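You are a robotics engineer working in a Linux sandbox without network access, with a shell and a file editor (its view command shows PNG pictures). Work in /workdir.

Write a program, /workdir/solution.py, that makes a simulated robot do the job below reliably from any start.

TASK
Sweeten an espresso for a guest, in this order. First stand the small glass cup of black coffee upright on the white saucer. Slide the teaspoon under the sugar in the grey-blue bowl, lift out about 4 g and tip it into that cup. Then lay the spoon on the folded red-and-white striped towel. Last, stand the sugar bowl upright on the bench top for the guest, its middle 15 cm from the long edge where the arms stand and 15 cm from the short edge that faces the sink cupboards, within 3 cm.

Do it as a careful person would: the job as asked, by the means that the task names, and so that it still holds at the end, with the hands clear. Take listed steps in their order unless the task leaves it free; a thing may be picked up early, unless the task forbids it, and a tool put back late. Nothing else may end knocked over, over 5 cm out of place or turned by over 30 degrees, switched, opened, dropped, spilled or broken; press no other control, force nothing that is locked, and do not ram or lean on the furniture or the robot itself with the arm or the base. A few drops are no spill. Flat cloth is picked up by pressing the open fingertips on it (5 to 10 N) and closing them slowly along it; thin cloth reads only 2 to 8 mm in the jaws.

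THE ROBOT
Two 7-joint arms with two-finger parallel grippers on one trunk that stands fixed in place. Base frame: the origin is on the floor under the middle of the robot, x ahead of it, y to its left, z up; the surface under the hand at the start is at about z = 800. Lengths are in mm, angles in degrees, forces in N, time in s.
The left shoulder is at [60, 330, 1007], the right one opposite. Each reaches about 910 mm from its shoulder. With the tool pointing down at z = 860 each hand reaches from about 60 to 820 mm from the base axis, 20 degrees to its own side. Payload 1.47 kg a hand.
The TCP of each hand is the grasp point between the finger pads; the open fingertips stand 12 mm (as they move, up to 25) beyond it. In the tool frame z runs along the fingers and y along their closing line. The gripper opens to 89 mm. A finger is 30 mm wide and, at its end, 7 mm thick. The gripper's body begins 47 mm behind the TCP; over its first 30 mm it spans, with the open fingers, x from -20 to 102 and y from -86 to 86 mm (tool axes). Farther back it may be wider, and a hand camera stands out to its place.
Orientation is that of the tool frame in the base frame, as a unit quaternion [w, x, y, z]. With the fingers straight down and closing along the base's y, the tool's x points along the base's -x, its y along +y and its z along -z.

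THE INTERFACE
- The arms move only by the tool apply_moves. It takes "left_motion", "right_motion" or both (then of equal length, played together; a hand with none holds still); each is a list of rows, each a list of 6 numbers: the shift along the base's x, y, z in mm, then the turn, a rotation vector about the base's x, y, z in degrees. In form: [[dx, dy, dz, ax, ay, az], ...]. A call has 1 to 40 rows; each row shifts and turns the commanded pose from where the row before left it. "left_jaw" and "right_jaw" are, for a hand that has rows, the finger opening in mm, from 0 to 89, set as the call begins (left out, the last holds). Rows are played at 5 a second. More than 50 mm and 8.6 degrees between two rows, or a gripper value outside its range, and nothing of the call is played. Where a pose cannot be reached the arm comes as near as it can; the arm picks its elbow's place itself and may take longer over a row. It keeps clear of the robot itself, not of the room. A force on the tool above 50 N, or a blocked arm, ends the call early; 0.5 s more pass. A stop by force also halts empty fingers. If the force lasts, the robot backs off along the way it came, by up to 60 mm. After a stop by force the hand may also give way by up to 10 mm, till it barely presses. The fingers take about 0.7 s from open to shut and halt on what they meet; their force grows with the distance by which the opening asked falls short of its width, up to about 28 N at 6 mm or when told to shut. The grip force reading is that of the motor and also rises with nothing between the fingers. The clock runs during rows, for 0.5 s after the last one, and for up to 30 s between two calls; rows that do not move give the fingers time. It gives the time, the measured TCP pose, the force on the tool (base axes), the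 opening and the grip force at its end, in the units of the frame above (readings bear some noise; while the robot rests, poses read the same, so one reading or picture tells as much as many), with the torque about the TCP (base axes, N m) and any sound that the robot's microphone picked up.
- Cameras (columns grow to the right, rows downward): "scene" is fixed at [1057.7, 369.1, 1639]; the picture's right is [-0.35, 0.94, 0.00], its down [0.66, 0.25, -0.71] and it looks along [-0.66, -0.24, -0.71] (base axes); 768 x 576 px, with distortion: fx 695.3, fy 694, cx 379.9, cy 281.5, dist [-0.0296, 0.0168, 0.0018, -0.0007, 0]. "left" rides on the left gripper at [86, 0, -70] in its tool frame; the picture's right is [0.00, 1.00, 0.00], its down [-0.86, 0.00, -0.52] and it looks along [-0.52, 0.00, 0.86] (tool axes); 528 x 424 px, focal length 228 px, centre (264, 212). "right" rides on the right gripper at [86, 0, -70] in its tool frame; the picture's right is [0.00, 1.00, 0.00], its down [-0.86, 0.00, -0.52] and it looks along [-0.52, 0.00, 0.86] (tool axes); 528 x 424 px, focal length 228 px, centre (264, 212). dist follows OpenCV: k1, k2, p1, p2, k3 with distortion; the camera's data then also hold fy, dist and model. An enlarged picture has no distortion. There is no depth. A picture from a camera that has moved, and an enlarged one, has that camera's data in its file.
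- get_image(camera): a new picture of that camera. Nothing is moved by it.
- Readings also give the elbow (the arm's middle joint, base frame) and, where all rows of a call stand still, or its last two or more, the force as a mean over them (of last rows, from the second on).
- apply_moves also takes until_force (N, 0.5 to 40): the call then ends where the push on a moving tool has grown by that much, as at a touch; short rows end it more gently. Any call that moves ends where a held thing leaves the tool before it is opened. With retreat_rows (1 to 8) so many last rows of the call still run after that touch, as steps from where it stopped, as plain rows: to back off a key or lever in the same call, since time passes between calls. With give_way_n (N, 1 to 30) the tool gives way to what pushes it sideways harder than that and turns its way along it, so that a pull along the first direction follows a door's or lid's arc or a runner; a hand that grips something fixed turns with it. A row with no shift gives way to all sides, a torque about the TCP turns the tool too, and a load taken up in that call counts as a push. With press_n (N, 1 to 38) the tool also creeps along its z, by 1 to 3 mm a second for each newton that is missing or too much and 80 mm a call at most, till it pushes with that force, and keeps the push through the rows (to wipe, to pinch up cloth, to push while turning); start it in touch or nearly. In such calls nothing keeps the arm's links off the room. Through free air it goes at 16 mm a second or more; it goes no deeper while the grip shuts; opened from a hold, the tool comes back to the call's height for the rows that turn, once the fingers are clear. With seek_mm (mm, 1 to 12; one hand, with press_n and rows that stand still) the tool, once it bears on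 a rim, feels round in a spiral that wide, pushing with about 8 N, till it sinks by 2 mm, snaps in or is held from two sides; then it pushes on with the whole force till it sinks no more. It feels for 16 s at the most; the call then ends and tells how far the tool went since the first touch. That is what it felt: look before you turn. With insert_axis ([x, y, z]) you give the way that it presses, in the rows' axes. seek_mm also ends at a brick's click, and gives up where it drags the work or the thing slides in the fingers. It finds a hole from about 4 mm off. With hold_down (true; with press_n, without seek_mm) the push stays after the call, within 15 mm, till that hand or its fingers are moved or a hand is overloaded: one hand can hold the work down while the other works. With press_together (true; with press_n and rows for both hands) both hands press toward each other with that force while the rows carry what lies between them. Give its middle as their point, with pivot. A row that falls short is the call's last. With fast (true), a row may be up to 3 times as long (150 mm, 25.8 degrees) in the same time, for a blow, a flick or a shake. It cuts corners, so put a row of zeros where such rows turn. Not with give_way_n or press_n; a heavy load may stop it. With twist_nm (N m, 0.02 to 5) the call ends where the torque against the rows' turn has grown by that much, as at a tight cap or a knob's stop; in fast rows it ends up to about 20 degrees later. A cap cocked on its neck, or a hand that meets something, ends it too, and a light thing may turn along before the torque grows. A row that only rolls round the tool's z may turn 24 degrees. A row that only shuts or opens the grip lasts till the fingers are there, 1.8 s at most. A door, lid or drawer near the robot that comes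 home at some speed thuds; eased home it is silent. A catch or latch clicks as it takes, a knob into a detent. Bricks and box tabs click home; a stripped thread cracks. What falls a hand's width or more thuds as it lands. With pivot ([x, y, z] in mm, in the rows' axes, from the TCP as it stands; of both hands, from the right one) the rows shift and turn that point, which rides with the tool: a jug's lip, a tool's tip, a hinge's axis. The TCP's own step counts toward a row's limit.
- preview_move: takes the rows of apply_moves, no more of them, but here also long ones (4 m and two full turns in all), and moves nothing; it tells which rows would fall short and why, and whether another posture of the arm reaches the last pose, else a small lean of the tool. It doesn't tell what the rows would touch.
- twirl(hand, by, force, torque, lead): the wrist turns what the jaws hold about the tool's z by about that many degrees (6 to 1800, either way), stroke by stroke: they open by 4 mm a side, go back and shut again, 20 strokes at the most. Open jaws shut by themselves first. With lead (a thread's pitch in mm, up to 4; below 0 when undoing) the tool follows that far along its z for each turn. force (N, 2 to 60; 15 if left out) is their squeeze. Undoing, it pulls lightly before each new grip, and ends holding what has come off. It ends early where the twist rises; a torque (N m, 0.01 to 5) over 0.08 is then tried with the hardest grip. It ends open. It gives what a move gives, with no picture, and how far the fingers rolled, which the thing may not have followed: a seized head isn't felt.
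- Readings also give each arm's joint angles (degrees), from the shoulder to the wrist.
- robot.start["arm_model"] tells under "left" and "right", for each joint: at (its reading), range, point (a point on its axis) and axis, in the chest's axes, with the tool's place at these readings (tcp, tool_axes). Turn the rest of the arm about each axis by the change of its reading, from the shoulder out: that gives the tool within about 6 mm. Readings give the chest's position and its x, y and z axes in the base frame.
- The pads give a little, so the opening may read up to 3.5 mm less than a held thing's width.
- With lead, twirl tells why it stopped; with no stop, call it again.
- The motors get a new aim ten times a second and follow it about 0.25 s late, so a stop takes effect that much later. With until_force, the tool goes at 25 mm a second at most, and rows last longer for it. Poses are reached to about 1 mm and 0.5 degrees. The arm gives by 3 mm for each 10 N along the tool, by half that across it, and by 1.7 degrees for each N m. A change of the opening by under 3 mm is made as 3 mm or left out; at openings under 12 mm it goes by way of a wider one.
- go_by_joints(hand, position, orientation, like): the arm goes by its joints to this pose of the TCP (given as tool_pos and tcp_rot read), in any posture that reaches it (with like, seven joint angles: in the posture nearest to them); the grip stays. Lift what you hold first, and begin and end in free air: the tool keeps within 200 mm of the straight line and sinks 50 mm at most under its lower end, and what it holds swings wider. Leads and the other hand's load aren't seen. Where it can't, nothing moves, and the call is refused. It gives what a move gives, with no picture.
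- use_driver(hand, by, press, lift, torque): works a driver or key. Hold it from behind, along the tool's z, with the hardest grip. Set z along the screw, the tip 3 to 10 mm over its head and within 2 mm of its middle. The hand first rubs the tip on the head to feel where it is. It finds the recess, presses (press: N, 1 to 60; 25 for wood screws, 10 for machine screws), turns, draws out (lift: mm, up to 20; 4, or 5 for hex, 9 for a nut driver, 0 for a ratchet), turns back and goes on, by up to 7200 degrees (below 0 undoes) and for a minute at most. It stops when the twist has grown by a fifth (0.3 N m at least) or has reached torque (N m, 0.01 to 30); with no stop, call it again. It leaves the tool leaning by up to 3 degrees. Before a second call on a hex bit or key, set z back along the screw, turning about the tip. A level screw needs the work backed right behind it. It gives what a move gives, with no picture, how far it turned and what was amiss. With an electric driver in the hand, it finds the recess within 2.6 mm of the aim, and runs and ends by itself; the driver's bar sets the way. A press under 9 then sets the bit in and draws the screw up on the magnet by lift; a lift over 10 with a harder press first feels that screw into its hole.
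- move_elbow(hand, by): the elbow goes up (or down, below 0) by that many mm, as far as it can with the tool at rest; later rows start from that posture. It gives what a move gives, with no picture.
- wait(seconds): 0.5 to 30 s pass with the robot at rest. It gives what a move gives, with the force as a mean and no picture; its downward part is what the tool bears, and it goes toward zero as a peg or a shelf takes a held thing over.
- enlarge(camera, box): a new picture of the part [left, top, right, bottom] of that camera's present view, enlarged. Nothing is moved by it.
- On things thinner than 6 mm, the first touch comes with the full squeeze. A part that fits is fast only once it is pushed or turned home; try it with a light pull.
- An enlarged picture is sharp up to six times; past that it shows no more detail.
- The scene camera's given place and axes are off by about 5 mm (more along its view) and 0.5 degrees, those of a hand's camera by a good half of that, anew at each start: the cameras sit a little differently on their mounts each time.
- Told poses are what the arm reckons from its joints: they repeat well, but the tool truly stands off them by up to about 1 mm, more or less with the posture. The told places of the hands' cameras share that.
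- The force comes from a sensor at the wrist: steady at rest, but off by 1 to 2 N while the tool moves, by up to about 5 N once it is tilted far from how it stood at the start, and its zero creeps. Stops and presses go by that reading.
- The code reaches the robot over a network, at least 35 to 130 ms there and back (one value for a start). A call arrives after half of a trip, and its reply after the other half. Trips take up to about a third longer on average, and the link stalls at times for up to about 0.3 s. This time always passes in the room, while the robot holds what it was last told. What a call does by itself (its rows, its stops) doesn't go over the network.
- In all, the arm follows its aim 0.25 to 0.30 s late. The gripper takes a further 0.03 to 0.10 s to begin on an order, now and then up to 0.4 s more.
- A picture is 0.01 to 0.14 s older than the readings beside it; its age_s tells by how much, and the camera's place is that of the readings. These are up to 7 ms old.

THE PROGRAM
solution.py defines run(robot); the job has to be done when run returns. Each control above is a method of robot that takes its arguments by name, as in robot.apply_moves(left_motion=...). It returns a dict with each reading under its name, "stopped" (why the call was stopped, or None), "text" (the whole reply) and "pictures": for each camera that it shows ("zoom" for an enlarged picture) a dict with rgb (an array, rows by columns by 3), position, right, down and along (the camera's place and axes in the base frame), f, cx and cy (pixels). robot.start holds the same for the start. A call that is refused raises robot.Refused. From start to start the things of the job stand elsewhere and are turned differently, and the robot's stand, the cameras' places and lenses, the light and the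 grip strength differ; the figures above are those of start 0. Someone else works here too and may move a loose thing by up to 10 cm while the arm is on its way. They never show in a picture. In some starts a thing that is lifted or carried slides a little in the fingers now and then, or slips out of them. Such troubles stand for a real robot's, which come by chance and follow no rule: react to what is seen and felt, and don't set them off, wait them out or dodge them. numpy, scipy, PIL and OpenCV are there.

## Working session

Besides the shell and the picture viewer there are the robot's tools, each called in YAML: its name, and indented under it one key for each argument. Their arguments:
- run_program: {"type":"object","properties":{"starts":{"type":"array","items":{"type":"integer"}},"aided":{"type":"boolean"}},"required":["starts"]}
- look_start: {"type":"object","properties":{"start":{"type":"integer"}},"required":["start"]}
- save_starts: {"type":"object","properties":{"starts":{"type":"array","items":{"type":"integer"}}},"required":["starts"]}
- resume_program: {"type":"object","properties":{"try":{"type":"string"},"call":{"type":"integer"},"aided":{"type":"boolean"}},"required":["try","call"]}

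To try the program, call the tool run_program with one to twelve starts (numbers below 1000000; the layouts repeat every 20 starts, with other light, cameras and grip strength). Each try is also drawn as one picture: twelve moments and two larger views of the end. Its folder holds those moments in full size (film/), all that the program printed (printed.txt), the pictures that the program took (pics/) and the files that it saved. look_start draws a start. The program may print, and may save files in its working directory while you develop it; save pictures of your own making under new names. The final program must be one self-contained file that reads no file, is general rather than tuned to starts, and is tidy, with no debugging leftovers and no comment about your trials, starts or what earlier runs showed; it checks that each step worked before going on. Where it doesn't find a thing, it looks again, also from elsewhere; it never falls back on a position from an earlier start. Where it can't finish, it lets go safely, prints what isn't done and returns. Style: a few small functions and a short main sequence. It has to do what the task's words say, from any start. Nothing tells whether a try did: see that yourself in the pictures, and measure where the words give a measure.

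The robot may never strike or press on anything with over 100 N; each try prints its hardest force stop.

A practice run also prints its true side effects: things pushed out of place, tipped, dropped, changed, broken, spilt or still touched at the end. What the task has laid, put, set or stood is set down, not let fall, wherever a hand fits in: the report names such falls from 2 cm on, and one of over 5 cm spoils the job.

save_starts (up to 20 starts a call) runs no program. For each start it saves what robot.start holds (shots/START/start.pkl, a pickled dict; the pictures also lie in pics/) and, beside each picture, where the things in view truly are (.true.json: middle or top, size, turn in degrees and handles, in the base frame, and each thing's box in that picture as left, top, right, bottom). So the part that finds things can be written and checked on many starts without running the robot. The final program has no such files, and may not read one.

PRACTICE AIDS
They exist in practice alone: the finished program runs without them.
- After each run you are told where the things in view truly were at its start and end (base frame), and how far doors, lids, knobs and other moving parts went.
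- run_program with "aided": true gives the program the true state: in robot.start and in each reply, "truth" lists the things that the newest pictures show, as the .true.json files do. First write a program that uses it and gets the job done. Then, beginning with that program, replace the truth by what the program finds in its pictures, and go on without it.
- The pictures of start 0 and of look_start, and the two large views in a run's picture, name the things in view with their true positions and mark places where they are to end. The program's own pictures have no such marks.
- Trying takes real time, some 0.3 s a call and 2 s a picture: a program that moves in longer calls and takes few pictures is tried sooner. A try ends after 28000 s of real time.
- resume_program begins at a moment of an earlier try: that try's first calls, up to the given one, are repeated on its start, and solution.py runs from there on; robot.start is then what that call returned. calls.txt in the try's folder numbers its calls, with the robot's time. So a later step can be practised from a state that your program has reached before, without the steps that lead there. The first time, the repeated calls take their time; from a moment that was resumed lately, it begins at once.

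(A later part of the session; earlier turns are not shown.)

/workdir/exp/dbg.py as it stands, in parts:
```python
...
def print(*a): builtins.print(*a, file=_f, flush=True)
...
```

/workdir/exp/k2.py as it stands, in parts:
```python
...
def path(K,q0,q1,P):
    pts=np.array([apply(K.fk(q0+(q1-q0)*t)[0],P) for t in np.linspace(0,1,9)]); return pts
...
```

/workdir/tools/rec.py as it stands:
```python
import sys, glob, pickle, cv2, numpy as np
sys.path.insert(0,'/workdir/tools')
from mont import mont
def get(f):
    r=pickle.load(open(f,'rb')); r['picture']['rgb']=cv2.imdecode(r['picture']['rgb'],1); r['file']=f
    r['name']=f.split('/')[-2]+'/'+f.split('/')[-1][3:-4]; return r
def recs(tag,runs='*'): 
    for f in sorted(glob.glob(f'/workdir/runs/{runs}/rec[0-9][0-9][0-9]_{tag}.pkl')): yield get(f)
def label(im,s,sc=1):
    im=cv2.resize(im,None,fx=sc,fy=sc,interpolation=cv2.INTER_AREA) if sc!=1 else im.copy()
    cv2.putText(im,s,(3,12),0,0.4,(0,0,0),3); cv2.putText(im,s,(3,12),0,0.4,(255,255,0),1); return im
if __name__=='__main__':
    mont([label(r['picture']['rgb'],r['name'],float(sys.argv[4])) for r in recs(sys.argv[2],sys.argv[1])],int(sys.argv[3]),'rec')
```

```bash
cd /workdir && cat src/debug.py tools/mk.sh tools/sum.py tools/show.py tools/v.py; ls exp runs | head -150
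```

```text
import pickle as _pk
np.set_printoptions(precision=1, suppress=True, linewidth=200)
_f = open('log.txt', 'w')
def log(*a): print(*a, file=_f, flush=True)
ALL = {}
def T(rd):
    t = rd.get('truth')
    if t is not None:
        t = t['things'] if isinstance(t, dict) else t
        ALL.update({x['name']: x for x in t})
    return ALL
_play = Arm.play
def _logged(a, rows, jaw=None, **o):
    s = _play(a, rows, jaw, **o); p = a.pose
    log('  ', a.readings['t'], a.side[0], p[:3, 3].round(0), 'h', round(heading_of(p)), 'F', a.read('force'), 'w', a.read('width'), np.round(a.read('joint angles')).astype(int), 'ez', round(a.read('elbow')[2]), s and s[:80] or '')
    return s
Arm.play = _logged
_gbj = Arm.go_by_joints
def _g(a, *x, **o): log('BY JOINTS from', np.round(a.read('joint angles')).astype(int)); _gbj(a, *x, **o)
Arm.go_by_joints = _g
_n = [0]; _tag = ['x']
def record(arm, tag, picture, **extra):
    p = dict(picture); p['rgb'] = cv2.imencode('.png', p['rgb'])[1]
    _n[0] += 1; log('   rec', _n[0], tag)
    _pk.dump(dict(tag=tag, side=arm.side, picture=p, pose=arm.pose, width=arm.read('width'), holding=arm.load, truth=dict(ALL), t=arm.readings['t'], calibrated=True, **extra), open(f'rec{_n[0]:03d}_{tag}.pkl', 'wb'))
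class _Spy:
    def __init__(s, r): s._r = r
    def __getattr__(s, k):
        v = getattr(s._r, k)
        if k not in ('get_image', 'enlarge'): return v
        def f(**o):
            r = v(**o); T(r); return r
        return f
_init = Arm.__init__
def _i(a, robot, *x): T(robot.start); _init(a, _Spy(robot), *x)
Arm.__init__ = _i
_pic, _close = Arm.picture, Arm.close_up
def _p(a):
    p = _pic(a); record(a, _tag[0], p, args=_tag[1:]); return p
def _c(a, *x):
    p = _close(a, *x); record(a, _tag[0] + 'Z', p, args=_tag[1:]); return p
Arm.picture, Arm.close_up = _p, _c
def _true(k):
    t = ALL.get({'cup': 'small glass cup', 'bowl': 'sugar bowl', 'spoon': 'teaspoon', 'towel': 'folded tea towel', 'corner': 'sugar box'}.get(k, k))
    if t: return np.array(t['centre'][:2]) - (13 * unit(t['yaw']) if k == 'cup' else (120, 380) if k == 'corner' else 0)
def _wrap(k):
    f = globals()['see_' + k]
    def g(arm, *x):
        _tag[:] = [k, *x]; r = f(arm, *x)
        if k in ('held_spoon', 'heap'):
            if r[0] is None: log('SEE', k, None)
            else:
                d = SCOOP_GRIP @ np.linalg.inv(arm.pose) @ r[0] if k != 'heap' else np.linalg.inv(x[0]) @ r[0]
                log('SEE', k, apply(d, HANDLE_END if k != 'heap' else SCOOP_MIDDLE) - (HANDLE_END if k != 'heap' else SCOOP_MIDDLE), Rotation.from_matrix(d[:3, :3]).as_euler('ZYX', degrees=True), round(float(r[1]), 2),
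                    apply(np.linalg.inv(r[0]), ALL['teaspoon']['centre']) - (0, 0, 6) if ALL else '')
        elif k == 'fingers' or r is None: log('SEE', k, r)
        else: log('SEE', k, r[:3, 3], round(bearing(r[:2, 0])), 'err', r[:2, 3] - _true(k) if _true(k) is not None else '')
        return r
    globals()['see_' + k] = g
for _k in ('fingers', 'corner', 'cup', 'saucer', 'bowl', 'spoon', 'towel', 'held_spoon', 'heap'): _wrap(_k)
#!/bin/sh
cd /workdir; for p in "$@"; do cat src/$p.py; done > solution.py; python -c "import solution" ; rm -f log.txt
import sys,glob,re,numpy as np
for d in sorted(glob.glob(f'/workdir/runs/{sys.argv[1]}*')):
    L=open(d+'/log.txt').read().split('\n'); J={'l':[],'r':[]}; ev=[]; last={}
    for l in L:
        m=re.match(r'\s+([\d.]+) ([lr]) (\[.*?\]) h .*? w \S+ \[(.*?)\] ez (\d+)',l)
        if m: J[m[2]].append([*map(int,m[4].split()),int(m[5])]); last=m
        if l.startswith('GRAMS'): ev.append(l.split()[1][:4]+'g')
        if l.startswith('TROUBLE'): ev.append(f'[{last[1]}s {last[2]} {last[3]} {l[8:]}]')
    o=''
    for k,v in J.items():
        v=np.array(v); o+=f' {k}: J1 {np.abs(v[:,0]).max()} J7 {np.abs(v[:,6]).max()} J6min {v[:,5].min()} ez {v[:,7].min()}'
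    print(d.split('/')[-1],o,' '.join(ev))
exec(open('/workdir/tools/v.py').read())
run=sys.argv[1]; n=int(sys.argv[2]); w=1440//n if n>2 else 528
ims=[]
for k in sys.argv[3:]:
    rr,k=(k.split(':') if ':' in k else (run,k))
    r=get(glob.glob(f'/workdir/runs/{rr}/rec{int(k):03d}_*.pkl')[0]); ims.append(label(r['picture']['rgb'],r['name'],w/528))
ims+=[ims[0]*0]*(-len(ims)%n)
cv2.imwrite('/workdir/view/a.png',np.vstack([np.hstack(ims[k:k+n]) for k in range(0,len(ims),n)])[...,::-1])
import sys,time,glob; sys.path.insert(0,'/workdir/tools')
from rec import *
exec(''.join(open(f'/workdir/src/{p}.py').read() for p in('arm','fit','see')))
np.set_printoptions(precision=2,suppress=True,linewidth=200)
def tcup(r): t=r['truth']['small glass cup']; return place(np.array(t['centre'][:2])-13*unit(t['yaw']),t['foot_top_z'][0],t['yaw'])
def tsaucer(r): return place(r['truth']['saucer']['centre'],800)
def tbowl(r): t=r['truth']['sugar bowl']; return place(t['centre'],t['foot_top_z'][0])
def tspoon(r): t=r['truth']['teaspoon']; return place(t['centre'],800 if t['foot_top_z'][0]<808 else 816,t['yaw'])
def ttowel(r): t=r['truth']['folded tea towel']; return place(t['centre'],800,t['yaw'])
def draw(im,p,outline,pose,col=(0,255,0)):
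    e=project(p,apply(pose,outline.reshape(-1,3)))-.5-.5j
    for a,b in zip(e[::2],e[1::2]): cv2.line(im,(int(a.real*8),int(a.imag*8)),(int(b.real*8),int(b.imag*8)),col,1,cv2.LINE_AA,3)
    return im
import os,pickle
log=lambda *a:None
class A:
    def __init__(s,r): s.r=r; s.pose=r['pose']; s.side=r['side']
    def picture(s): return s.r['picture']
    def close_up(s,*a): return s.r['picture']
_raw=recs
def offsets(run):
    f=f'/workdir/runs/{run}/off.pkl'
    if not os.path.exists(f):
        off={}
        for tag in('corner','saucer'):
            for r in _raw(tag,run):
                if r['side'] not in off and r['width']>88: off[r['side']]=np.zeros(3) if r.get('calibrated') else see_fingers(A(r))
        pickle.dump(off,open(f,'wb'))
    return pickle.load(open(f,'rb'))
def recs(tag,runs='*'):
    for r in _raw(tag,runs):
        o=offsets(r['name'].split('/')[0]).get(r['side'])
        if r.get('calibrated'): yield r
        elif o is not None:
            r['picture']['position']=np.array(r['picture']['position'])-r['pose'][:3,:3]@o; yield r
def rep(name,rows):
    A=np.array([x[1:] for x in rows]); print(name,len(rows),'err',np.percentile(A[:,0],[50,90,100]),'score',np.percentile(A[:,1],[0,10,50]), A[:,2:].size and np.percentile(np.abs(A[:,2:]),[50,90,100],axis=0).T.round(2).tolist())
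    for x in sorted(rows,key=lambda x:-x[1])[:3]+sorted(rows,key=lambda x:x[2])[:3]: print('   ',x[0],np.array(x[1:]))
def err(a,b): return np.linalg.norm(a[:2,3]-b[:2,3])
exp:
b1.py
b2.py
c1.py
c2.py
c3.py
c4.py
cal1.py
common.py
d1.py
d2.py
dbg.py
e1.py
e2.py
e3.py
e4.py
e5.py
e6.py
e7.py
g1.py
h1.py
h2.py
h3.py
h4.py
hcommon.py
job_v1.py
job_v2.py
k1.py
k2.py
p.py
s1.py
s2.py
s3.py
svmap.py
t1.py
t2.py
t3.py
t4.py
t5.py
t6.py
t7.py
v1.py

runs:
002_start0
003_start3
004_start16
005_start16
006_start1
006_start6
006_start8
007_start6
007_start8
008_start13
008_start5
008_start6
008_start8
009_start6
009_start8
010_start9
011_start9
012_start9
013_start9
014_start9
015_start9
016_start9
017_start100
017_start101
017_start102
017_start103
017_start104
017_start105
018_start100
019_start100
020_start121
020_start122
020_start124
020_start125
020_start131
020_start134
021_start122
021_start131
021_start142
021_start147
022_start122
023_start142
024_start122
024_start131
024_start147
025_start167
026_start147
026_start187
027_start147
027_start187
028_start27
028_start47
028_start7
029_start27
029_start7
030_start200
030_start201
030_start203
030_start204
030_start205
030_start206
030_start208
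030_start209
031_start210
031_start212
031_start213
031_start214
031_start215
031_start216
031_start217
031_start218
031_start219
```

```bash
cd /workdir && cat tools/rec.py exp/t7.py exp/t6.py | head -120; grep -n "STEP\|TROUBLE\|SEE\|rec \|fit " runs/031_start218/log.txt | sed -n 1,200p | cut -c1-160
```

```text
import sys, glob, pickle, cv2, numpy as np
sys.path.insert(0,'/workdir/tools')
from mont import mont
def get(f):
    r=pickle.load(open(f,'rb')); r['picture']['rgb']=cv2.imdecode(r['picture']['rgb'],1); r['file']=f
    r['name']=f.split('/')[-2]+'/'+f.split('/')[-1][3:-4]; return r
def recs(tag,runs='*'): 
    for f in sorted(glob.glob(f'/workdir/runs/{runs}/rec[0-9][0-9][0-9]_{tag}.pkl')): yield get(f)
def label(im,s,sc=1):
    im=cv2.resize(im,None,fx=sc,fy=sc,interpolation=cv2.INTER_AREA) if sc!=1 else im.copy()
    cv2.putText(im,s,(3,12),0,0.4,(0,0,0),3); cv2.putText(im,s,(3,12),0,0.4,(255,255,0),1); return im
if __name__=='__main__':
    mont([label(r['picture']['rgb'],r['name'],float(sys.argv[4])) for r in recs(sys.argv[2],sys.argv[1])],int(sys.argv[3]),'rec')
exec(open('/workdir/tools/v.py').read())
sc=[]
def log(*a):
    if a[0]=='   fit': sc.append(float(a[1]))
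locate=lambda a,n,r,c:c(n)
rows=[]
for r in list(recs('spoonZ','0[12][0679]*'))[::2]:
    T=tspoon(r); sc.clear(); p=see_spoon(A(r),T@place((5,-4),0,6)); rows.append((r['name'],err(p,T) if p is not None else 999,sc[-1],sc[0]))
rep('spoonZ',rows)
locate=lambda a,n,r,c:r(a.picture()); ims=[]
for r in list(recs('spoon','021_start147'))[:3]+list(recs('spoon','017_start100'))+list(recs('spoon','020_start131'))+list(recs('spoon','021_start131'))[:1]:
    sc.clear(); S=see_spoon(A(r)); p=r['picture']; im=p['rgb'].copy(); draw(im,p,np.r_[HANDLE,SCOOP],S); ims.append(label(im,r['name']+str(sc),.75))
    print(r['name'],sc,S is not None and err(S,tspoon(r)))
exec(open('/workdir/tools/v.py').read())
sc=[]
def log(*a):
    if a[0]=='   fit': sc.append(float(a[1]))
locate=lambda a,n,r,c:c(n)
rows=[]
for r in list(recs('spoonZ','0[12][0679]*'))[::2]+list(recs('spoonZ','021_start14*'))[::3]:
    T=tspoon(r); sc.clear(); p=see_spoon(A(r),T@place((5,-4),0,6)); rows.append((r['name'],err(p,T) if p is not None else 999,sc[-1],sc[0]))
rep('spoonZ',rows)
for r in list(recs('spoonZ','021_start131'))[1:14:2]:
    if r['args'] and r['args'][0] is not None: sc.clear(); see_spoon(A(r),r['args'][0]); print(sc,end=' ')
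locate=lambda a,n,r,c:r(a.picture())
rows=[]
for r in list(recs('spoon','021_start131'))[:1]+list(recs('spoon','020_start131'))+list(recs('spoon','020_start125'))+list(recs('spoon','021_start147'))[:3]+list(recs('spoon','017*'))[::2]:
    T=tspoon(r); sc.clear(); p=see_spoon(A(r)); rows.append((r['name'],err(p,T) if p is not None else 999,sc[0]))
rep('spoon',rows)
for r in list(recs('grams'))+list(recs('heapZ','021_start142'))[:2]:
    sc.clear(); g=r.get('spoon',r.get('args',[0])[0]); S,gr=see_heap(A(r),g); print(r['name'],sc,gr, S is not None and apply(np.linalg.inv(S),r['truth']['teaspoon']['centre'])-(0,0,6))
1:STEP survey
2:   rec 1 fingers
3:   fit 0.84 of 0.5 [ 4.1  0.4 -2.9  0.   0.   0. ]
4:SEE fingers [ 4.1  0.4 -2.9]
5:   rec 2 fingers
6:   fit 0.89 of 0.5 [ 3.5 -0.7  0.6  0.   0.   0. ]
7:SEE fingers [ 3.5 -0.7  0.6]
9:   rec 3 corner
10:   fit 0.9 of 0.15 [ -83.4 -188.5    0.     0.     0.     0. ]
11:SEE corner [ 331.  -480.9  800. ] 0 err [ 1.  -0.9]
12:STEP seat_cup
14:   rec 4 saucer
15:   fit 0.34 of 0.05 [-128.3 -114.1    0.     0.     0.     0. ]
16:   rec 5 saucerZ
17:   fit 0.67 of 0.25 [-2.2 -2.1  0.   0.   0.   0. ]
18:SEE saucer [393.7 175.9 800. ] 0 err [ 1.7 -2.1]
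20:   rec 6 cup
21:   fit 0.48 of 0.1 [  0.2 -19.4   0.    0.    0.    0. ]
22:   rec 7 cupZ
23:   fit 0.79 of 0.28 [ 0.8 -0.2  0.   0.   0.   0. ]
24:   fit 0.35 of 0.3 [ 0.   0.   0.  66.3  0.   0. ]
25:SEE cup [621.8 300.6 800. ] 66 err [3.1 0.5]
27:   rec 8 cupZ
28:   fit 0.8 of 0.28 [0.9 1.4 0.  0.  0.  0. ]
29:   fit 0.44 of 0.3 [ 0.   0.   0.  -0.7  0.   0. ]
30:SEE cup [620.9 302.  800. ] 66 err [2.2 1.9]
32:   rec 9 cupZ
33:   fit 0.75 of 0.28 [-0.1  0.   0.   0.   0.   0. ]
34:   fit 0.58 of 0.3 [ 0.   0.   0.  -0.1  0.   0. ]
35:SEE cup [620.8 301.9 800. ] 65 err [2.1 1.8]
37:   rec 10 cupZ
38:   fit 0.8 of 0.28 [-0.8  0.6  0.   0.   0.   0. ]
39:   fit 0.51 of 0.3 [ 0.   0.   0.  -0.8  0.   0. ]
40:SEE cup [620.  301.4 800. ] 65 err [1.3 1.3]
44:   rec 11 saucerZ
45:   fit 0.67 of 0.25 [0.6 4.  0.  0.  0.  0. ]
46:SEE saucer [394.3 179.8 800. ] 0 err [2.3 1.8]
51:   rec 12 cupZ
52:   fit 0.76 of 0.28 [ 1.4 -0.4  0.   0.   0.   0. ]
53:   fit 0.57 of 0.3 [ 0.   0.   0.  72.9  0.   0. ]
54:SEE cup [395.7 179.4 806. ] 73 err [1.5 1.9]
55:   rec 13 saucerZ
56:   fit 0.76 of 0.25 [-0.8 -1.   0.   0.   0.   0. ]
57:SEE saucer [393.5 178.8 800. ] 0 err [1.5 0.8]
61:STEP sweeten
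63:   rec 14 bowl
64:   fit 0.64 of 0.15 [-10.7  50.2  54.    0.    0.    0. ]
65:   rec 15 bowlZ
66:   fit 0.62 of 0.3 [ 2.9 -0.8  0.   0.   0.   0. ]
67:SEE bowl [ 450.9 -101.2  854. ] 0 err [ 0.9 -1.2]
69:   rec 16 spoon
70:   fit 0.08 of 0.05 [ 233.1 -350.4    0.   174.8    0.     0. ]
71:   rec 17 spoonZ
72:   fit 0.33 of 0.38 [ 8.1 -0.9  0.  -7.5  0.   0. ]
73:SEE spoon None
75:   rec 18 spoon
76:   fit 0.21 of 0.05 [ -55.7 -402.8    0.   171.4    0.     0. ]
77:   rec 19 spoonZ
78:   fit 0.42 of 0.38 [-3.4 -1.1  0.  -4.3  0.   0. ]
79:   fit 0.06 of 0.15 [0. 0. 0. 0. 0. 0.]
80:SEE spoon None
82:   rec 20 spoon
83:   fit 0.14 of 0.05 [-263.  -244.     0.    10.6    0.     0. ]
84:   rec 21 spoonZ
85:   fit 0.31 of 0.38 [ 1.7 -1.   0.   3.1  0.   0. ]
86:SEE spoon None
88:   rec 22 spoon
89:   fit 0.18 of 0.05 [  27.  -341.6    0.     5.3    0.     0. ]
90:   rec 23 spoonZ
91:   fit 0.4 of 0.38 [-0.8 -2.1  0.   7.4  0.   0. ]
92:   fit 0.3 of 0.15 [0. 0. 0. 0. 0. 0.]
93:SEE spoon [ 603.4 -724.4  800. ] 13 err [  78.4 -418.4]
95:   rec 24 spoonZ
96:   fit 0.11 of 0.38 [  2.9 -15.9   0.  -14.4   0.    0. ]
97:   rec 25 spoon
98:   fit 0.14 of 0.05 [ -61.5 -151.3    0.   180.1    0.     0. ]
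99:   rec 26 spoonZ
100:   fit 0.29 of 0.38 [13.5  1.1  0.  -1.7  0.   0. ]
101:SEE spoon None
102:TROUBLE the spoon was lost from sight
113:STEP sweeten
115:   rec 27 bowl
116:   fit 0.64 of 0.15 [-10.1  51.9  54.    0.    0.    0. ]
117:   rec 28 bowlZ
118:   fit 0.61 of 0.3 [ 2.4 -0.8  0.   0.   0.   0. ]
119:SEE bowl [ 450.9 -100.8  854. ] 0 err [ 0.9 -0.8]
121:   rec 29 spoon
122:   fit 0.08 of 0.05 [ 233.5 -350.7    0.   174.6    0.     0. ]
123:   rec 30 spoonZ
124:   fit 0.35 of 0.38 [ 5.9 -0.   0.  -7.5  0.   0. ]
125:SEE spoon None
127:   rec 31 spoon
128:   fit 0.21 of 0.05 [ -61.6 -403.8    0.     7.5    0.     0. ]
129:   rec 32 spoonZ
130:   fit 0.38 of 0.38 [-1.   0.7  0.   4.   0.   0. ]
131:   fit 0.23 of 0.15 [0. 0. 0. 0. 0. 0.]
132:SEE spoon [ 534.7 -563.2  800. ] 12 err [   9.7 -257.2]
134:   rec 33 spoonZ
135:   fit 0.07 of 0.38 [ 9.1  4.7  0.  18.7  0.   0. ]
136:   rec 34 spoon
137:   fit 0.12 of 0.05 [  49.2 -186.9    0.   173.5    0.     0. ]
138:   rec 35 spoonZ
139:   fit 0.34 of 0.38 [ 8.8 -3.4  0.  -2.6  0.   0. ]
140:SEE spoon None
141:TROUBLE the spoon was lost from sight
152:STEP sweeten
154:   rec 36 bowl
155:   fit 0.61 of 0.15 [-8.9 51.2 54.   0.   0.   0. ]
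156:   rec 37 bowlZ
157:   fit 0.64 of 0.3 [ 1.6 -1.3  0.   0.   0.   0. ]
158:SEE bowl [ 450.8 -101.   854. ] 0 err [ 0.8 -1. ]
160:   rec 38 spoon
161:   fit 0.07 of 0.05 [ 232.3 -353.     0.   177.1    0.     0. ]
162:   rec 39 spoonZ
163:   fit 0.34 of 0.38 [  3.1   0.1   0.  -10.6   0.    0. ]
164:SEE spoon None
166:   rec 40 spoon
167:   fit 0.18 of 0.05 [ -65.2 -405.9    0.     7.5    0.     0. ]
168:   rec 41 spoonZ
169:   fit 0.38 of 0.38 [1.6 0.2 0.  4.9 0.  0. ]
170:   fit 0.2 of 0.15 [0. 0. 0. 0. 0. 0.]
171:SEE spoon [ 534.1 -562.5  800. ] 12 err [   9.1 -256.5]
173:   rec 42 spoonZ
174:   fit 0.08 of 0.38 [ 6.1  3.2  0.  18.2  0.   0. ]
175:   rec 43 spoon
176:   fit 0.11 of 0.05 [  51.5 -183.2    0.   172.7    0.     0. ]
177:   rec 44 spoonZ
178:   fit 0.34 of 0.38 [ 4.3 -3.1  0.  -1.6  0.   0. ]
179:SEE spoon None
180:TROUBLE the spoon was lost from sight
191:STEP sweeten
193:   rec 45 bowl
194:   fit 0.62 of 0.15 [-11.6  50.2  54.    0.    0.    0. ]
195:   rec 46 bowlZ
196:   fit 0.62 of 0.3 [ 2.  -0.8  0.   0.   0.   0. ]
197:SEE bowl [ 450.9 -101.   854. ] 0 err [ 0.9 -1. ]
199:   rec 47 spoon
200:   fit 0.09 of 0.05 [ 232.9 -352.     0.   174.5    0.     0. ]
201:   rec 48 spoonZ
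202:   fit 0.37 of 0.38 [ 6.8 -0.9  0.  -7.9  0.   0. ]
203:SEE spoon None
205:   rec 49 spoon
206:   fit 0.21 of 0.05 [ -61.9 -405.7    0.     7.4    0.     0. ]
207:   rec 50 spoonZ
208:   fit 0.4 of 0.38 [-1.1  1.4  0.   4.7  0.   0. ]
209:   fit 0.23 of 0.15 [0. 0. 0. 0. 0. 0.]
210:SEE spoon [ 533.6 -563.3  800. ] 12 err [   8.6 -257.3]
212:   rec 51 spoonZ
213:   fit 0.09 of 0.38 [ 9.5  3.9  0.  18.9  0.   0. ]
214:   rec 52 spoon
215:   fit 0.11 of 0.05 [  41.9 -186.5    0.   175.3    0.     0. ]
216:   rec 53 spoonZ
217:   fit 0.34 of 0.38 [ 1.1 -4.5  0.  -4.6  0.   0. ]
218:SEE spoon None
219:TROUBLE the spoon was lost from sight
230:STEP sweeten
232:   rec 54 bowl
233:   fit 0.63 of 0.15 [-10.3  51.6  54.    0.    0.    0. ]
234:   rec 55 bowlZ
235:   fit 0.62 of 0.3 [ 1.6 -1.3  0.   0.   0.   0. ]
236:SEE bowl [ 450.9 -101.3  854. ] 0 err [ 0.9 -1.3]
238:   rec 56 spoon
239:   fit 0.08 of 0.05 [67.4  1.3  0.  76.   0.   0. ]
240:   rec 57 spoonZ
241:   fit 0.54 of 0.38 [ 1.4  0.3  0.  -1.4  0.   0. ]
242:   fit 0.32 of 0.15 [0. 0. 0. 0. 0. 0.]
243:SEE spoon [ 525.8 -305.4  800. ] 75 err [0.8 0.6]
245:   rec 58 spoonZ
246:   fit 0.51 of 0.38 [-0.7  0.4  0.   0.8  0.   0. ]
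247:   fit 0.36 of 0.15 [0. 0. 0. 0. 0. 0.]
248:SEE spoon [ 525.2 -305.9  800. ] 75 err [0.2 0.1]
250:   rec 59 spoonZ
251:   fit 0.63 of 0.38 [-1.4 -0.2  0.  -0.1  0.   0. ]
252:   fit 0.52 of 0.15 [0. 0. 0. 0. 0. 0.]
253:SEE spoon [ 525.  -307.3  800. ] 75 err [ 0.  -1.3]
255:   rec 60 spoonZ
256:   fit 0.67 of 0.38 [-0.1  0.1  0.  -0.3  0.   0. ]
257:   fit 0.56 of 0.15 [0. 0. 0. 0. 0. 0.]
258:SEE spoon [ 525.  -307.3  800. ] 75 err [-0.  -1.3]
274:   rec 61 held_spoonZ
275:   fit 0.68 of 0.25 [ 2.8  1.4  0.   0.  -3.  -0.2]
276:SEE held_spoon [ 2.8  1.4 -0. ] [-0.  -3.  -0.2] 0.26 [-2.4 -1.1  0.3]
281:   rec 62 bowlZ
282:   fit 0.6 of 0.3 [0.3 0.1 0.  0.  0.  0. ]
283:SEE bowl [ 451.2 -101.2  854. ] 0 err [ 1.2 -1.2]
292:   rec 63 heapZ
293:   fit 0.49 of 0.3 [-0.6  0.   0.   0.   1.8  0. ]
295:SEE heap [-0.5 -0.  -3.1] [ 0.   1.8 -0. ] 4.66 [-1.1 -1.2  1.5]
297:   rec 64 heapZ
298:   fit 0.51 of 0.3 [ 0.1  0.   0.   0.  -0.4  0. ]
300:SEE heap [0.1 0.  0.6] [ 0.  -0.4  0. ] 4.17 [-1.3 -1.3  1. ]
305:   rec 65 cupZ
306:   fit 0.4 of 0.28 [-0.7 -3.6  0.   0.   0.   0. ]
307:   fit 0.37 of 0.3 [  0.    0.    0.  -80.7   0.    0. ]
308:SEE cup [395.  175.9 806. ] -81 err [ 0.8 -1.7]
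309:   rec 66 held_spoonZ
310:   fit 0.52 of 0.25 [ 0.   0.5  0.   0.  -1.5  0. ]
311:SEE held_spoon [ 2.3  1.9 -0. ] [ 0.  -3.2 -0.2] 0.82 [-1.5 -0.7 -0.8]
314:   rec 67 held_spoonZ
315:   fit 0.53 of 0.25 [ 0.  -1.6  0.   0.   1.2 -4.8]
```

```bash
cd /workdir && python tools/show.py 031_start218 3 16 17 18 19 22 23 56 57 58
```

```text
(no output)
```

View /workdir/view/a.png

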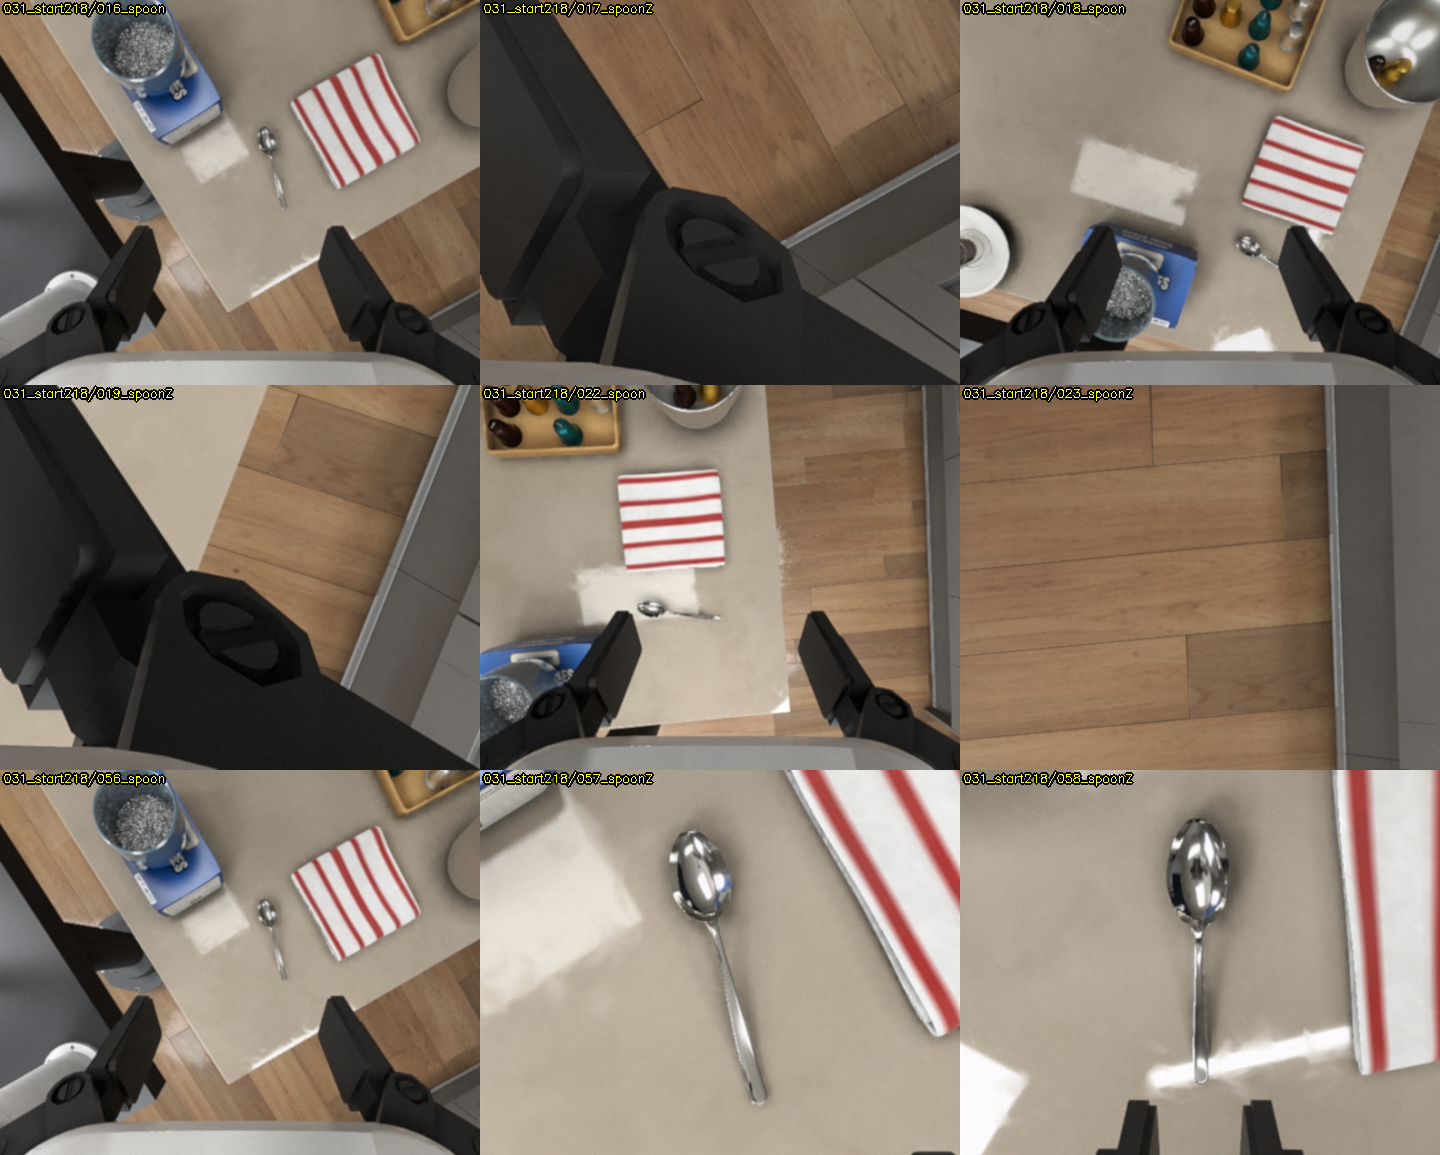

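```bash
cd /workdir && python tools/sum.py 03; grep -n "STEP\|TROUBLE" runs/031_start215/log.txt; awk '/STEP lay_spoon/{f=1} f' runs/031_start215/log.txt | cut -c1-170 | head -90
```

```text
030_start200  l: J1 161 J7 138 J6min 3 ez 1225 r: J1 62 J7 157 J6min 36 ez 1222 4.28g
030_start201  l: J1 110 J7 146 J6min 8 ez 1181 r: J1 64 J7 147 J6min 37 ez 1225 3.85g
030_start203  l: J1 137 J7 131 J6min 7 ez 1154 r: J1 53 J7 151 J6min 37 ez 1169 4.79g 4.26g
030_start204  l: J1 110 J7 140 J6min 13 ez 1180 r: J1 86 J7 147 J6min 37 ez 1170 4.08g
030_start205  l: J1 120 J7 126 J6min 25 ez 1194 r: J1 124 J7 165 J6min 33 ez 1203 3.07g 3.53g
030_start206  l: J1 140 J7 151 J6min 6 ez 1162 r: J1 62 J7 142 J6min 36 ez 1220 [83.9s r [ 482. -277.  847.] the spoon slipped out of the right hand] 4.27g [242.4s r [ 500. -277.  862.] the spoon slipped out of the right hand]
030_start208  l: J1 119 J7 144 J6min 12 ez 1205 r: J1 128 J7 142 J6min 37 ez 1228 [77.4s r [ 574. -353.  848.] the spoon slipped out of the right hand] 3.11g 3.69g
030_start209  l: J1 117 J7 140 J6min 3 ez 1097 r: J1 50 J7 160 J6min 36 ez 1221 [41.1s l [382. 317. 854.] the left hand met nothing on its way down] 4.92g 4.32g [260.5s l [ 402. -231.  882.] the spoon slipped out of the left hand] [314.5s r [ 446. -282.  864.] the spoon slipped out of the right hand]
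031_start210  l: J1 56 J7 82 J6min 14 ez 1245 r: J1 16 J7 53 J6min 52 ez 1279 [24.9s l [ 430.  242. 1049.] the saucer was not found] [67.2s l [576. -11. 985.] the cup does not stand in the middle of the saucer] [92.2s l [ 429.  242. 1048.] the saucer was not found] [113.7s l [ 429.  241. 1048.] the saucer was not found] [136.2s l [ 429.  242. 1048.] the saucer was not found]
031_start212  l: J1 111 J7 133 J6min 15 ez 1193 r: J1 55 J7 136 J6min 37 ez 1192 3.63g
031_start213  l: J1 127 J7 133 J6min 14 ez 1208 r: J1 113 J7 158 J6min 37 ez 1205 [77.2s r [ 487. -195.  952.] the spoon was lost from sight] [147.5s l [ 457. -230.  922.] the spoon slipped out of the left hand] 4.76g 4.46g
031_start214  l: J1 125 J7 146 J6min 8 ez 1137 r: J1 63 J7 133 J6min 36 ez 1233 [87.4s r [ 531. -135.  956.] the spoon was lost from sight] 2.97g 3.93g
031_start215  l: J1 102 J7 139 J6min 29 ez 1188 r: J1 77 J7 157 J6min 25 ez 1197 [38.9s l [627. 345. 904.] the cup slipped out of the left hand] 3.86g [241.8s l [ 505. -234.  955.] the spoon slipped out of the left hand]
031_start216  l: J1 96 J7 132 J6min 8 ez 1144 r: J1 71 J7 151 J6min 37 ez 1178 4.23g
031_start217  l: J1 130 J7 142 J6min 12 ez 1180 r: J1 52 J7 144 J6min 36 ez 1191 3.19g 2.66g 3.69g
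031_start218  l: J1 109 J7 137 J6min 24 ez 1176 r: J1 64 J7 148 J6min 36 ez 1142 [102.2s r [ 604. -723.  956.] the spoon was lost from sight] [147.8s r [ 536. -562.  956.] the spoon was lost from sight] [194.1s r [ 533. -563.  955.] the spoon was lost from sight] [239.3s r [ 534. -562.  955.] the spoon was lost from sight] 4.41g
031_start219  l: J1 128 J7 137 J6min 21 ez 1148 r: J1 55 J7 141 J6min 37 ez 1170 3.83g
1:STEP survey
12:STEP seat_cup
50:TROUBLE the cup slipped out of the left hand
61:STEP seat_cup
110:STEP sweeten
224:STEP lay_spoon
234:TROUBLE the spoon slipped out of the left hand
247:STEP lay_spoon
297:STEP serve_bowl
STEP lay_spoon
   230.9 r [ 578. -153. 1048.] h 19 F [0.2, -0.6, -0.2] w 88.9 [ 31  -6 -12 121  -1  37   1] ez 1304 
   rec 39 towel
   towel size (158.75729370117188, 140.0414276123047)
SEE towel [ 672.  -101.1  816. ] 0 err [-4.  -1.1]
   234.7 r [ 538. -405.  990.] h -65 F [-0.1, 0.3, 0.0] w 23.8 [  7  20 -31  91  28  94  37] ez 1268 
   236.2 l [422. 284. 998.] h -72 F [0.2, -0.7, -0.6] w 9.0 [   7  -21  -30  146   55   72 -120] ez 1296 
BY JOINTS from [   7  -21  -30  146   55   72 -120]
   239.9 l [ 504. -234. 1051.] h -68 F [0.4, -0.2, -0.4] w 9.0 [ 90  35 -55  83  49  46 -46] ez 1229 
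   241.8 l [ 505. -234.  955.] h -68 F [0.5, -0.2, -0.1] w 0.0 [ 88  39 -48  91  58  35 -55] ez 1213 stopped in row 7 (left hand): the held thing left the tool; the comma
TROUBLE the spoon slipped out of the left hand
   243.0 l [ 505. -234.  955.] h -68 F [0.2, -0.3, -0.1] w 12.1 [ 88  39 -48  91  58  35 -55] ez 1213 
   244.7 l [ 490. -209.  996.] h -68 F [0.4, -0.3, -0.2] w 12.1 [ 94  31 -52  96  52  36 -52] ez 1242 
   245.5 l [ 490. -209. 1009.] h -68 F [0.3, -0.4, 0.0] w 12.1 [ 94  30 -53  95  50  38 -51] ez 1244 
   250.3 l [ 451.  390. 1049.] h -46 F [0.4, -0.2, -0.1] w 88.9 [ 54 -57 -55 134 -29  64 -32] ez 1191 
BY JOINTS from [ 54 -57 -55 134 -29  64 -32]
   253.5 l [ 451.  392. 1048.] h -46 F [0.4, -0.2, -0.1] w 88.9 [ 19 -33 -34 136   7  57 -62] ez 1277 
   254.8 r [ 538. -405.  990.] h -65 F [-0.3, -0.1, -0.5] w 35.5 [  7  19 -31  91  28  94  37] ez 1268 
   256.2 r [ 548. -426. 1034.] h -65 F [-0.5, -0.6, -0.4] w 35.5 [  2  23 -31  79  28 103  37] ez 1260 
   257.1 r [ 548. -426. 1034.] h -65 F [-0.8, -0.5, -0.5] w 35.5 [  2  23 -31  80  28 103  37] ez 1260 
   260.9 r [ 463. -422. 1048.] h 33 F [0.2, -0.1, -0.7] w 88.9 [ 23 -35 -39 136  -1  52 -46] ez 1271 
BY JOINTS from [ 23 -35 -39 136  -1  52 -46]
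   262.9 r [ 463. -423. 1048.] h 32 F [0.0, -0.1, -0.6] w 88.9 [ 12 -31 -30 136   7  52 -52] ez 1282 
STEP lay_spoon
   265.1 r [ 580. -153. 1048.] h 19 F [0.2, -0.7, 0.0] w 88.9 [ 18  -6   1 120   1  37   0] ez 1304 
   rec 40 towel
   towel size (158.649169921875, 140.1894989013672)
SEE towel [ 672.  -100.8  816. ] 0 err [-4.  -0.8]
   267.3 r [ 447. -327. 1048.] h 59 F [0.4, -0.5, -0.6] w 88.9 [ 19 -31 -27 136  14  61 -70] ez 1283 
   rec 41 spoon
   fit 0.35 of 0.05 [ -4.   88.8   0.  292.2   0.    0. ]
   rec 42 spoonZ
   fit 0.66 of 0.38 [ 0.7 -2.3  0.   0.4  0.   0. ]
   fit 0.46 of 0.15 [0. 0. 0. 0. 0. 0.]
SEE spoon [ 450.8 -220.1  800. ] -67 err [-1.2 -3.1]
   280.0 r [ 451. -221.  956.] h -67 F [0.3, 0.2, -0.1] w 21.8 [-10 -12  25 131   6  61  78] ez 1303 
   rec 43 spoonZ
   fit 0.56 of 0.38 [-2.2  2.5  0.   2.4  0.   0. ]
   fit 0.44 of 0.15 [0. 0. 0. 0. 0. 0.]
SEE spoon [ 452.2 -217.1  800. ] -65 err [ 0.2 -0.1]
   284.5 r [ 452. -218.  870.] h -65 F [-0.4, -0.6, -0.1] w 21.8 [-10  -4  26 138   2  45  79] ez 1303 
   rec 44 spoonZ
   fit 0.55 of 0.38 [-0.5  0.   0.   0.3  0.   0. ]
   fit 0.42 of 0.15 [0. 0. 0. 0. 0. 0.]
SEE spoon [ 452.  -216.7  800. ] -65 err [0.  0.3]
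   286.4 r [ 452. -217.  848.] h -65 F [0.2, -0.1, -0.3] w 21.8 [-10  -1  26 140   0  41  81] ez 1301 
   rec 45 spoonZ
   fit 0.54 of 0.38 [0.4 0.1 0.  0.2 0.  0. ]
   fit 0.39 of 0.15 [0. 0. 0. 0. 0. 0.]
SEE spoon [ 452.3 -217.   800. ] -64 err [ 0.3 -0. ]
   287.7 r [ 452. -218.  848.] h -64 F [-0.1, -0.1, -0.2] w 21.8 [-10  -1  26 139   0  42  80] ez 1301 
   290.6 r [ 452. -218.  825.] h -64 F [-0.1, 0.0, -0.1] w 21.8 [-10   2  26 140  -2  38  82] ez 1298 stopped in row 12 (right hand): the force on the tool changed by as 
   291.5 r [ 452. -218.  825.] h -64 F [0.0, -0.2, 0.2] w 21.8 [-10   2  26 140  -2  38  82] ez 1298 
   292.7 r [ 452. -218.  825.] h -64 F [0.1, 0.0, -0.2] w 6.6 [-10   3  26 140  -2  38  82] ez 1298 
   293.8 r [ 452. -217.  848.] h -64 F [0.2, -0.5, -0.5] w 6.6 [-10  -1  26 139   0  42  80] ez 1301 
   295.6 r [ 527. -280.  848.] h -74 F [0.2, 0.0, -0.5] w 6.6 [-14  10  20 127  -5  44  84] ez 1287 
   298.6 r [ 554. -280.  869.] h 20 F [-0.3, -0.3, -0.4] w 6.6 [-22   9  28 126  -4  39 -13] ez 1289 
   301.5 r [ 668. -102.  869.] h 21 F [-0.2, -0.9, 0.0] w 6.6 [  0  38  26  86 -20  53  11] ez 1209 
   rec 46 towel
   towel size (150.92613220214844, 139.1360321044922)
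SEE towel [678.2 -99.6 816. ] 0 err [2.2 0.4]
   302.5 r [ 674. -100.  869.] h 21 F [0.2, -0.4, -0.4] w 6.6 [  1  39  26  84 -20  54  11] ez 1204 
   306.2 r [ 675. -100.  843.] h 21 F [0.6, -0.3, 0.0] w 6.6 [  2  41  25  85 -20  51  11] ez 1197 stopped in row 16 (right hand): the force on the tool changed by as muc
   307.5 r [ 675. -100.  843.] h 21 F [-0.2, 0.3, 0.9] w 21.4 [  2  41  25  85 -20  51  11] ez 1197 
   308.6 r [ 675. -100.  873.] h 21 F [-0.3, -0.1, -0.1] w 21.8 [  1  39  26  84 -19  55  10] ez 1205 
   309.8 r [ 652. -109.  933.] h 21 F [-0.1, -0.2, -0.2] w 21.8 [ -1  30  28  87 -16  59   9] ez 1237 
   rec 47 spoonZ
   fit 0.64 of 0.38 [ 2.1  0.3  0.  -0.5  0.   0. ]
   fit 0.49 of 0.15 [0. 0. 0. 0. 0. 0.]
SEE spoon [676.5 -99.2 816. ] 20 err [-0.5 -0.2]
   rec 48 towel
   towel size (154.90216064453125, 139.435302734375)
SEE towel [ 676.7 -100.7  816. ] 0 err [0.7 0.3]
STEP serve_bowl
   312.3 r [ 450. -168. 1048.] h 63 F [0.1, -0.5, 0.0] w 88.9 [-11 -27  21 134  37  59 -71] ez 1290 
   rec 49 bowl
   fit 0.67 of 0.15 [38.6 98.7 54.   0.   0.   0. ]
   rec 50 bowlZ
   fit 0.59 of 0.3 [ 0.2 -0.2  0.   0.   0.   0. ]
SEE bowl [497.3 -52.3 854. ] 0 err [-2.7 -2.3]
   316.1 r [ 540.  -53. 1018.] h 90 F [0.1, -0.4, -0.3] w 29.6 [ -2  19  38  89 -11  76 -52] ez 1272 
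   rec 51 bowlZ
   fit 0.6 of 0.3 [2.9 0.3 0.  0.  0.  0. ]
SEE bowl [500.2 -51.9 854. ] 0 err [ 0.2 -1.9]
   320.6 r [545. -52. 948.] h 90 F [0.2, 0.1, -0.5] w 30.0 [ -1  21  36  97 -14  66 -51] ez 1265 
   rec 52 bowlZ
   fit 0.46 of 0.3 [-0.9 -0.7  0.   0.   0.   0. ]
SEE bowl [499.3 -52.6 854. ] 0 err [-0.7 -2.6]
   323.1 r [543. -53. 908.] h 90 F [0.3, 0.4, 0.0] w 29.6 [ -1  23  35 102 -15  60 -50] ez 1260 
   rec 53 bowlZ
```

```bash
cd /workdir && python tools/show.py 031_start215 3 41 43 45 47 031_start218:58 031_start218:60; python - <<'E'
import sys; sys.path.insert(0,'tools')
from rec import *
for k in (16,17,18,19,20,21,22,23,41,45,47):
    f=glob.glob(f'runs/031_start215/rec{k:03d}*')[0]; r=get('/workdir/'+f); print(r['name'], r['truth'].get('teaspoon'))
E
ls runs/031_start215
```

```text
031_start215/016_cupZ {'name': 'teaspoon', 'centre': [436.0, -234.0, 807.0], 'size': [140.0, 29.0, 14.0], 'yaw': 111.0, 'tilt': 0, 'foot_top_z': [800.0, 814.0], 'handles': [[443.0, -252.0, 807.0]]}
031_start215/017_cupZ {'name': 'teaspoon', 'centre': [436.0, -234.0, 807.0], 'size': [140.0, 29.0, 14.0], 'yaw': 111.0, 'tilt': 0, 'foot_top_z': [800.0, 814.0], 'handles': [[443.0, -252.0, 807.0]]}
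031_start215/018_cupZ {'name': 'teaspoon', 'centre': [436.0, -234.0, 807.0], 'size': [140.0, 29.0, 14.0], 'yaw': 111.0, 'tilt': 0, 'foot_top_z': [800.0, 814.0], 'handles': [[443.0, -252.0, 807.0]]}
031_start215/019_saucerZ {'name': 'teaspoon', 'centre': [436.0, -234.0, 807.0], 'size': [140.0, 29.0, 14.0], 'yaw': 111.0, 'tilt': 0, 'foot_top_z': [800.0, 814.0], 'handles': [[443.0, -252.0, 807.0]]}
031_start215/020_cupZ {'name': 'teaspoon', 'centre': [436.0, -234.0, 807.0], 'size': [140.0, 29.0, 14.0], 'yaw': 111.0, 'tilt': 0, 'foot_top_z': [800.0, 814.0], 'handles': [[443.0, -252.0, 807.0]]}
031_start215/021_saucerZ {'name': 'teaspoon', 'centre': [436.0, -234.0, 807.0], 'size': [140.0, 29.0, 14.0], 'yaw': 111.0, 'tilt': 0, 'foot_top_z': [800.0, 814.0], 'handles': [[443.0, -252.0, 807.0]]}
031_start215/022_bowl {'name': 'teaspoon', 'centre': [436.0, -234.0, 807.0], 'size': [140.0, 29.0, 14.0], 'yaw': 111.0, 'tilt': 0, 'foot_top_z': [800.0, 814.0], 'handles': [[443.0, -252.0, 807.0]]}
031_start215/023_bowlZ {'name': 'teaspoon', 'centre': [436.0, -234.0, 807.0], 'size': [140.0, 29.0, 14.0], 'yaw': 111.0, 'tilt': 0, 'foot_top_z': [800.0, 814.0], 'handles': [[443.0, -252.0, 807.0]]}
031_start215/041_spoon {'name': 'teaspoon', 'centre': [452.0, -217.0, 808.0], 'size': [140.0, 29.0, 14.0], 'yaw': -67.0, 'tilt': 176, 'foot_top_z': [797.0, 819.0], 'handles': [[445.0, -199.0, 809.0]]}
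031_start215/045_spoonZ {'name': 'teaspoon', 'centre': [452.0, -217.0, 808.0], 'size': [140.0, 29.0, 14.0], 'yaw': -67.0, 'tilt': 176, 'foot_top_z': [797.0, 819.0], 'handles': [[445.0, -199.0, 809.0]]}
031_start215/047_spoonZ {'name': 'teaspoon', 'centre': [677.0, -99.0, 825.0], 'size': [140.0, 29.0, 14.0], 'yaw': 21.0, 'tilt': 176, 'foot_top_z': [813.0, 836.0], 'handles': [[659.0, -106.0, 826.0]]}
calls.txt
film
film.png
log.txt
pics
printed.txt
rec001_fingers.pkl
rec002_fingers.pkl
rec003_corner.pkl
rec004_saucer.pkl
rec005_saucerZ.pkl
rec006_cup.pkl
rec007_cupZ.pkl
rec008_cupZ.pkl
rec009_cupZ.pkl
rec010_cupZ.pkl
rec011_cupZ.pkl
rec012_saucer.pkl
rec013_saucerZ.pkl
rec014_cup.pkl
rec015_cupZ.pkl
rec016_cupZ.pkl
rec017_cupZ.pkl
rec018_cupZ.pkl
rec019_saucerZ.pkl
rec020_cupZ.pkl
rec021_saucerZ.pkl
rec022_bowl.pkl
rec023_bowlZ.pkl
rec024_spoon.pkl
rec025_spoonZ.pkl
rec026_spoonZ.pkl
rec027_spoonZ.pkl
rec028_spoonZ.pkl
rec029_spoonZ.pkl
rec030_spoonZ.pkl
rec031_spoonZ.pkl
rec032_held_spoonZ.pkl
rec033_bowlZ.pkl
rec034_heapZ.pkl
rec035_heapZ.pkl
rec036_cupZ.pkl
rec037_held_spoonZ.pkl
rec038_held_spoonZ.pkl
rec039_towel.pkl
rec040_towel.pkl
rec041_spoon.pkl
rec042_spoonZ.pkl
rec043_spoonZ.pkl
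rec044_spoonZ.pkl
rec045_spoonZ.pkl
rec046_towel.pkl
rec047_spoonZ.pkl
rec048_towel.pkl
rec049_bowl.pkl
rec050_bowlZ.pkl
rec051_bowlZ.pkl
rec052_bowlZ.pkl
rec053_bowlZ.pkl
rec054_bowlZ.pkl
solution.py
```

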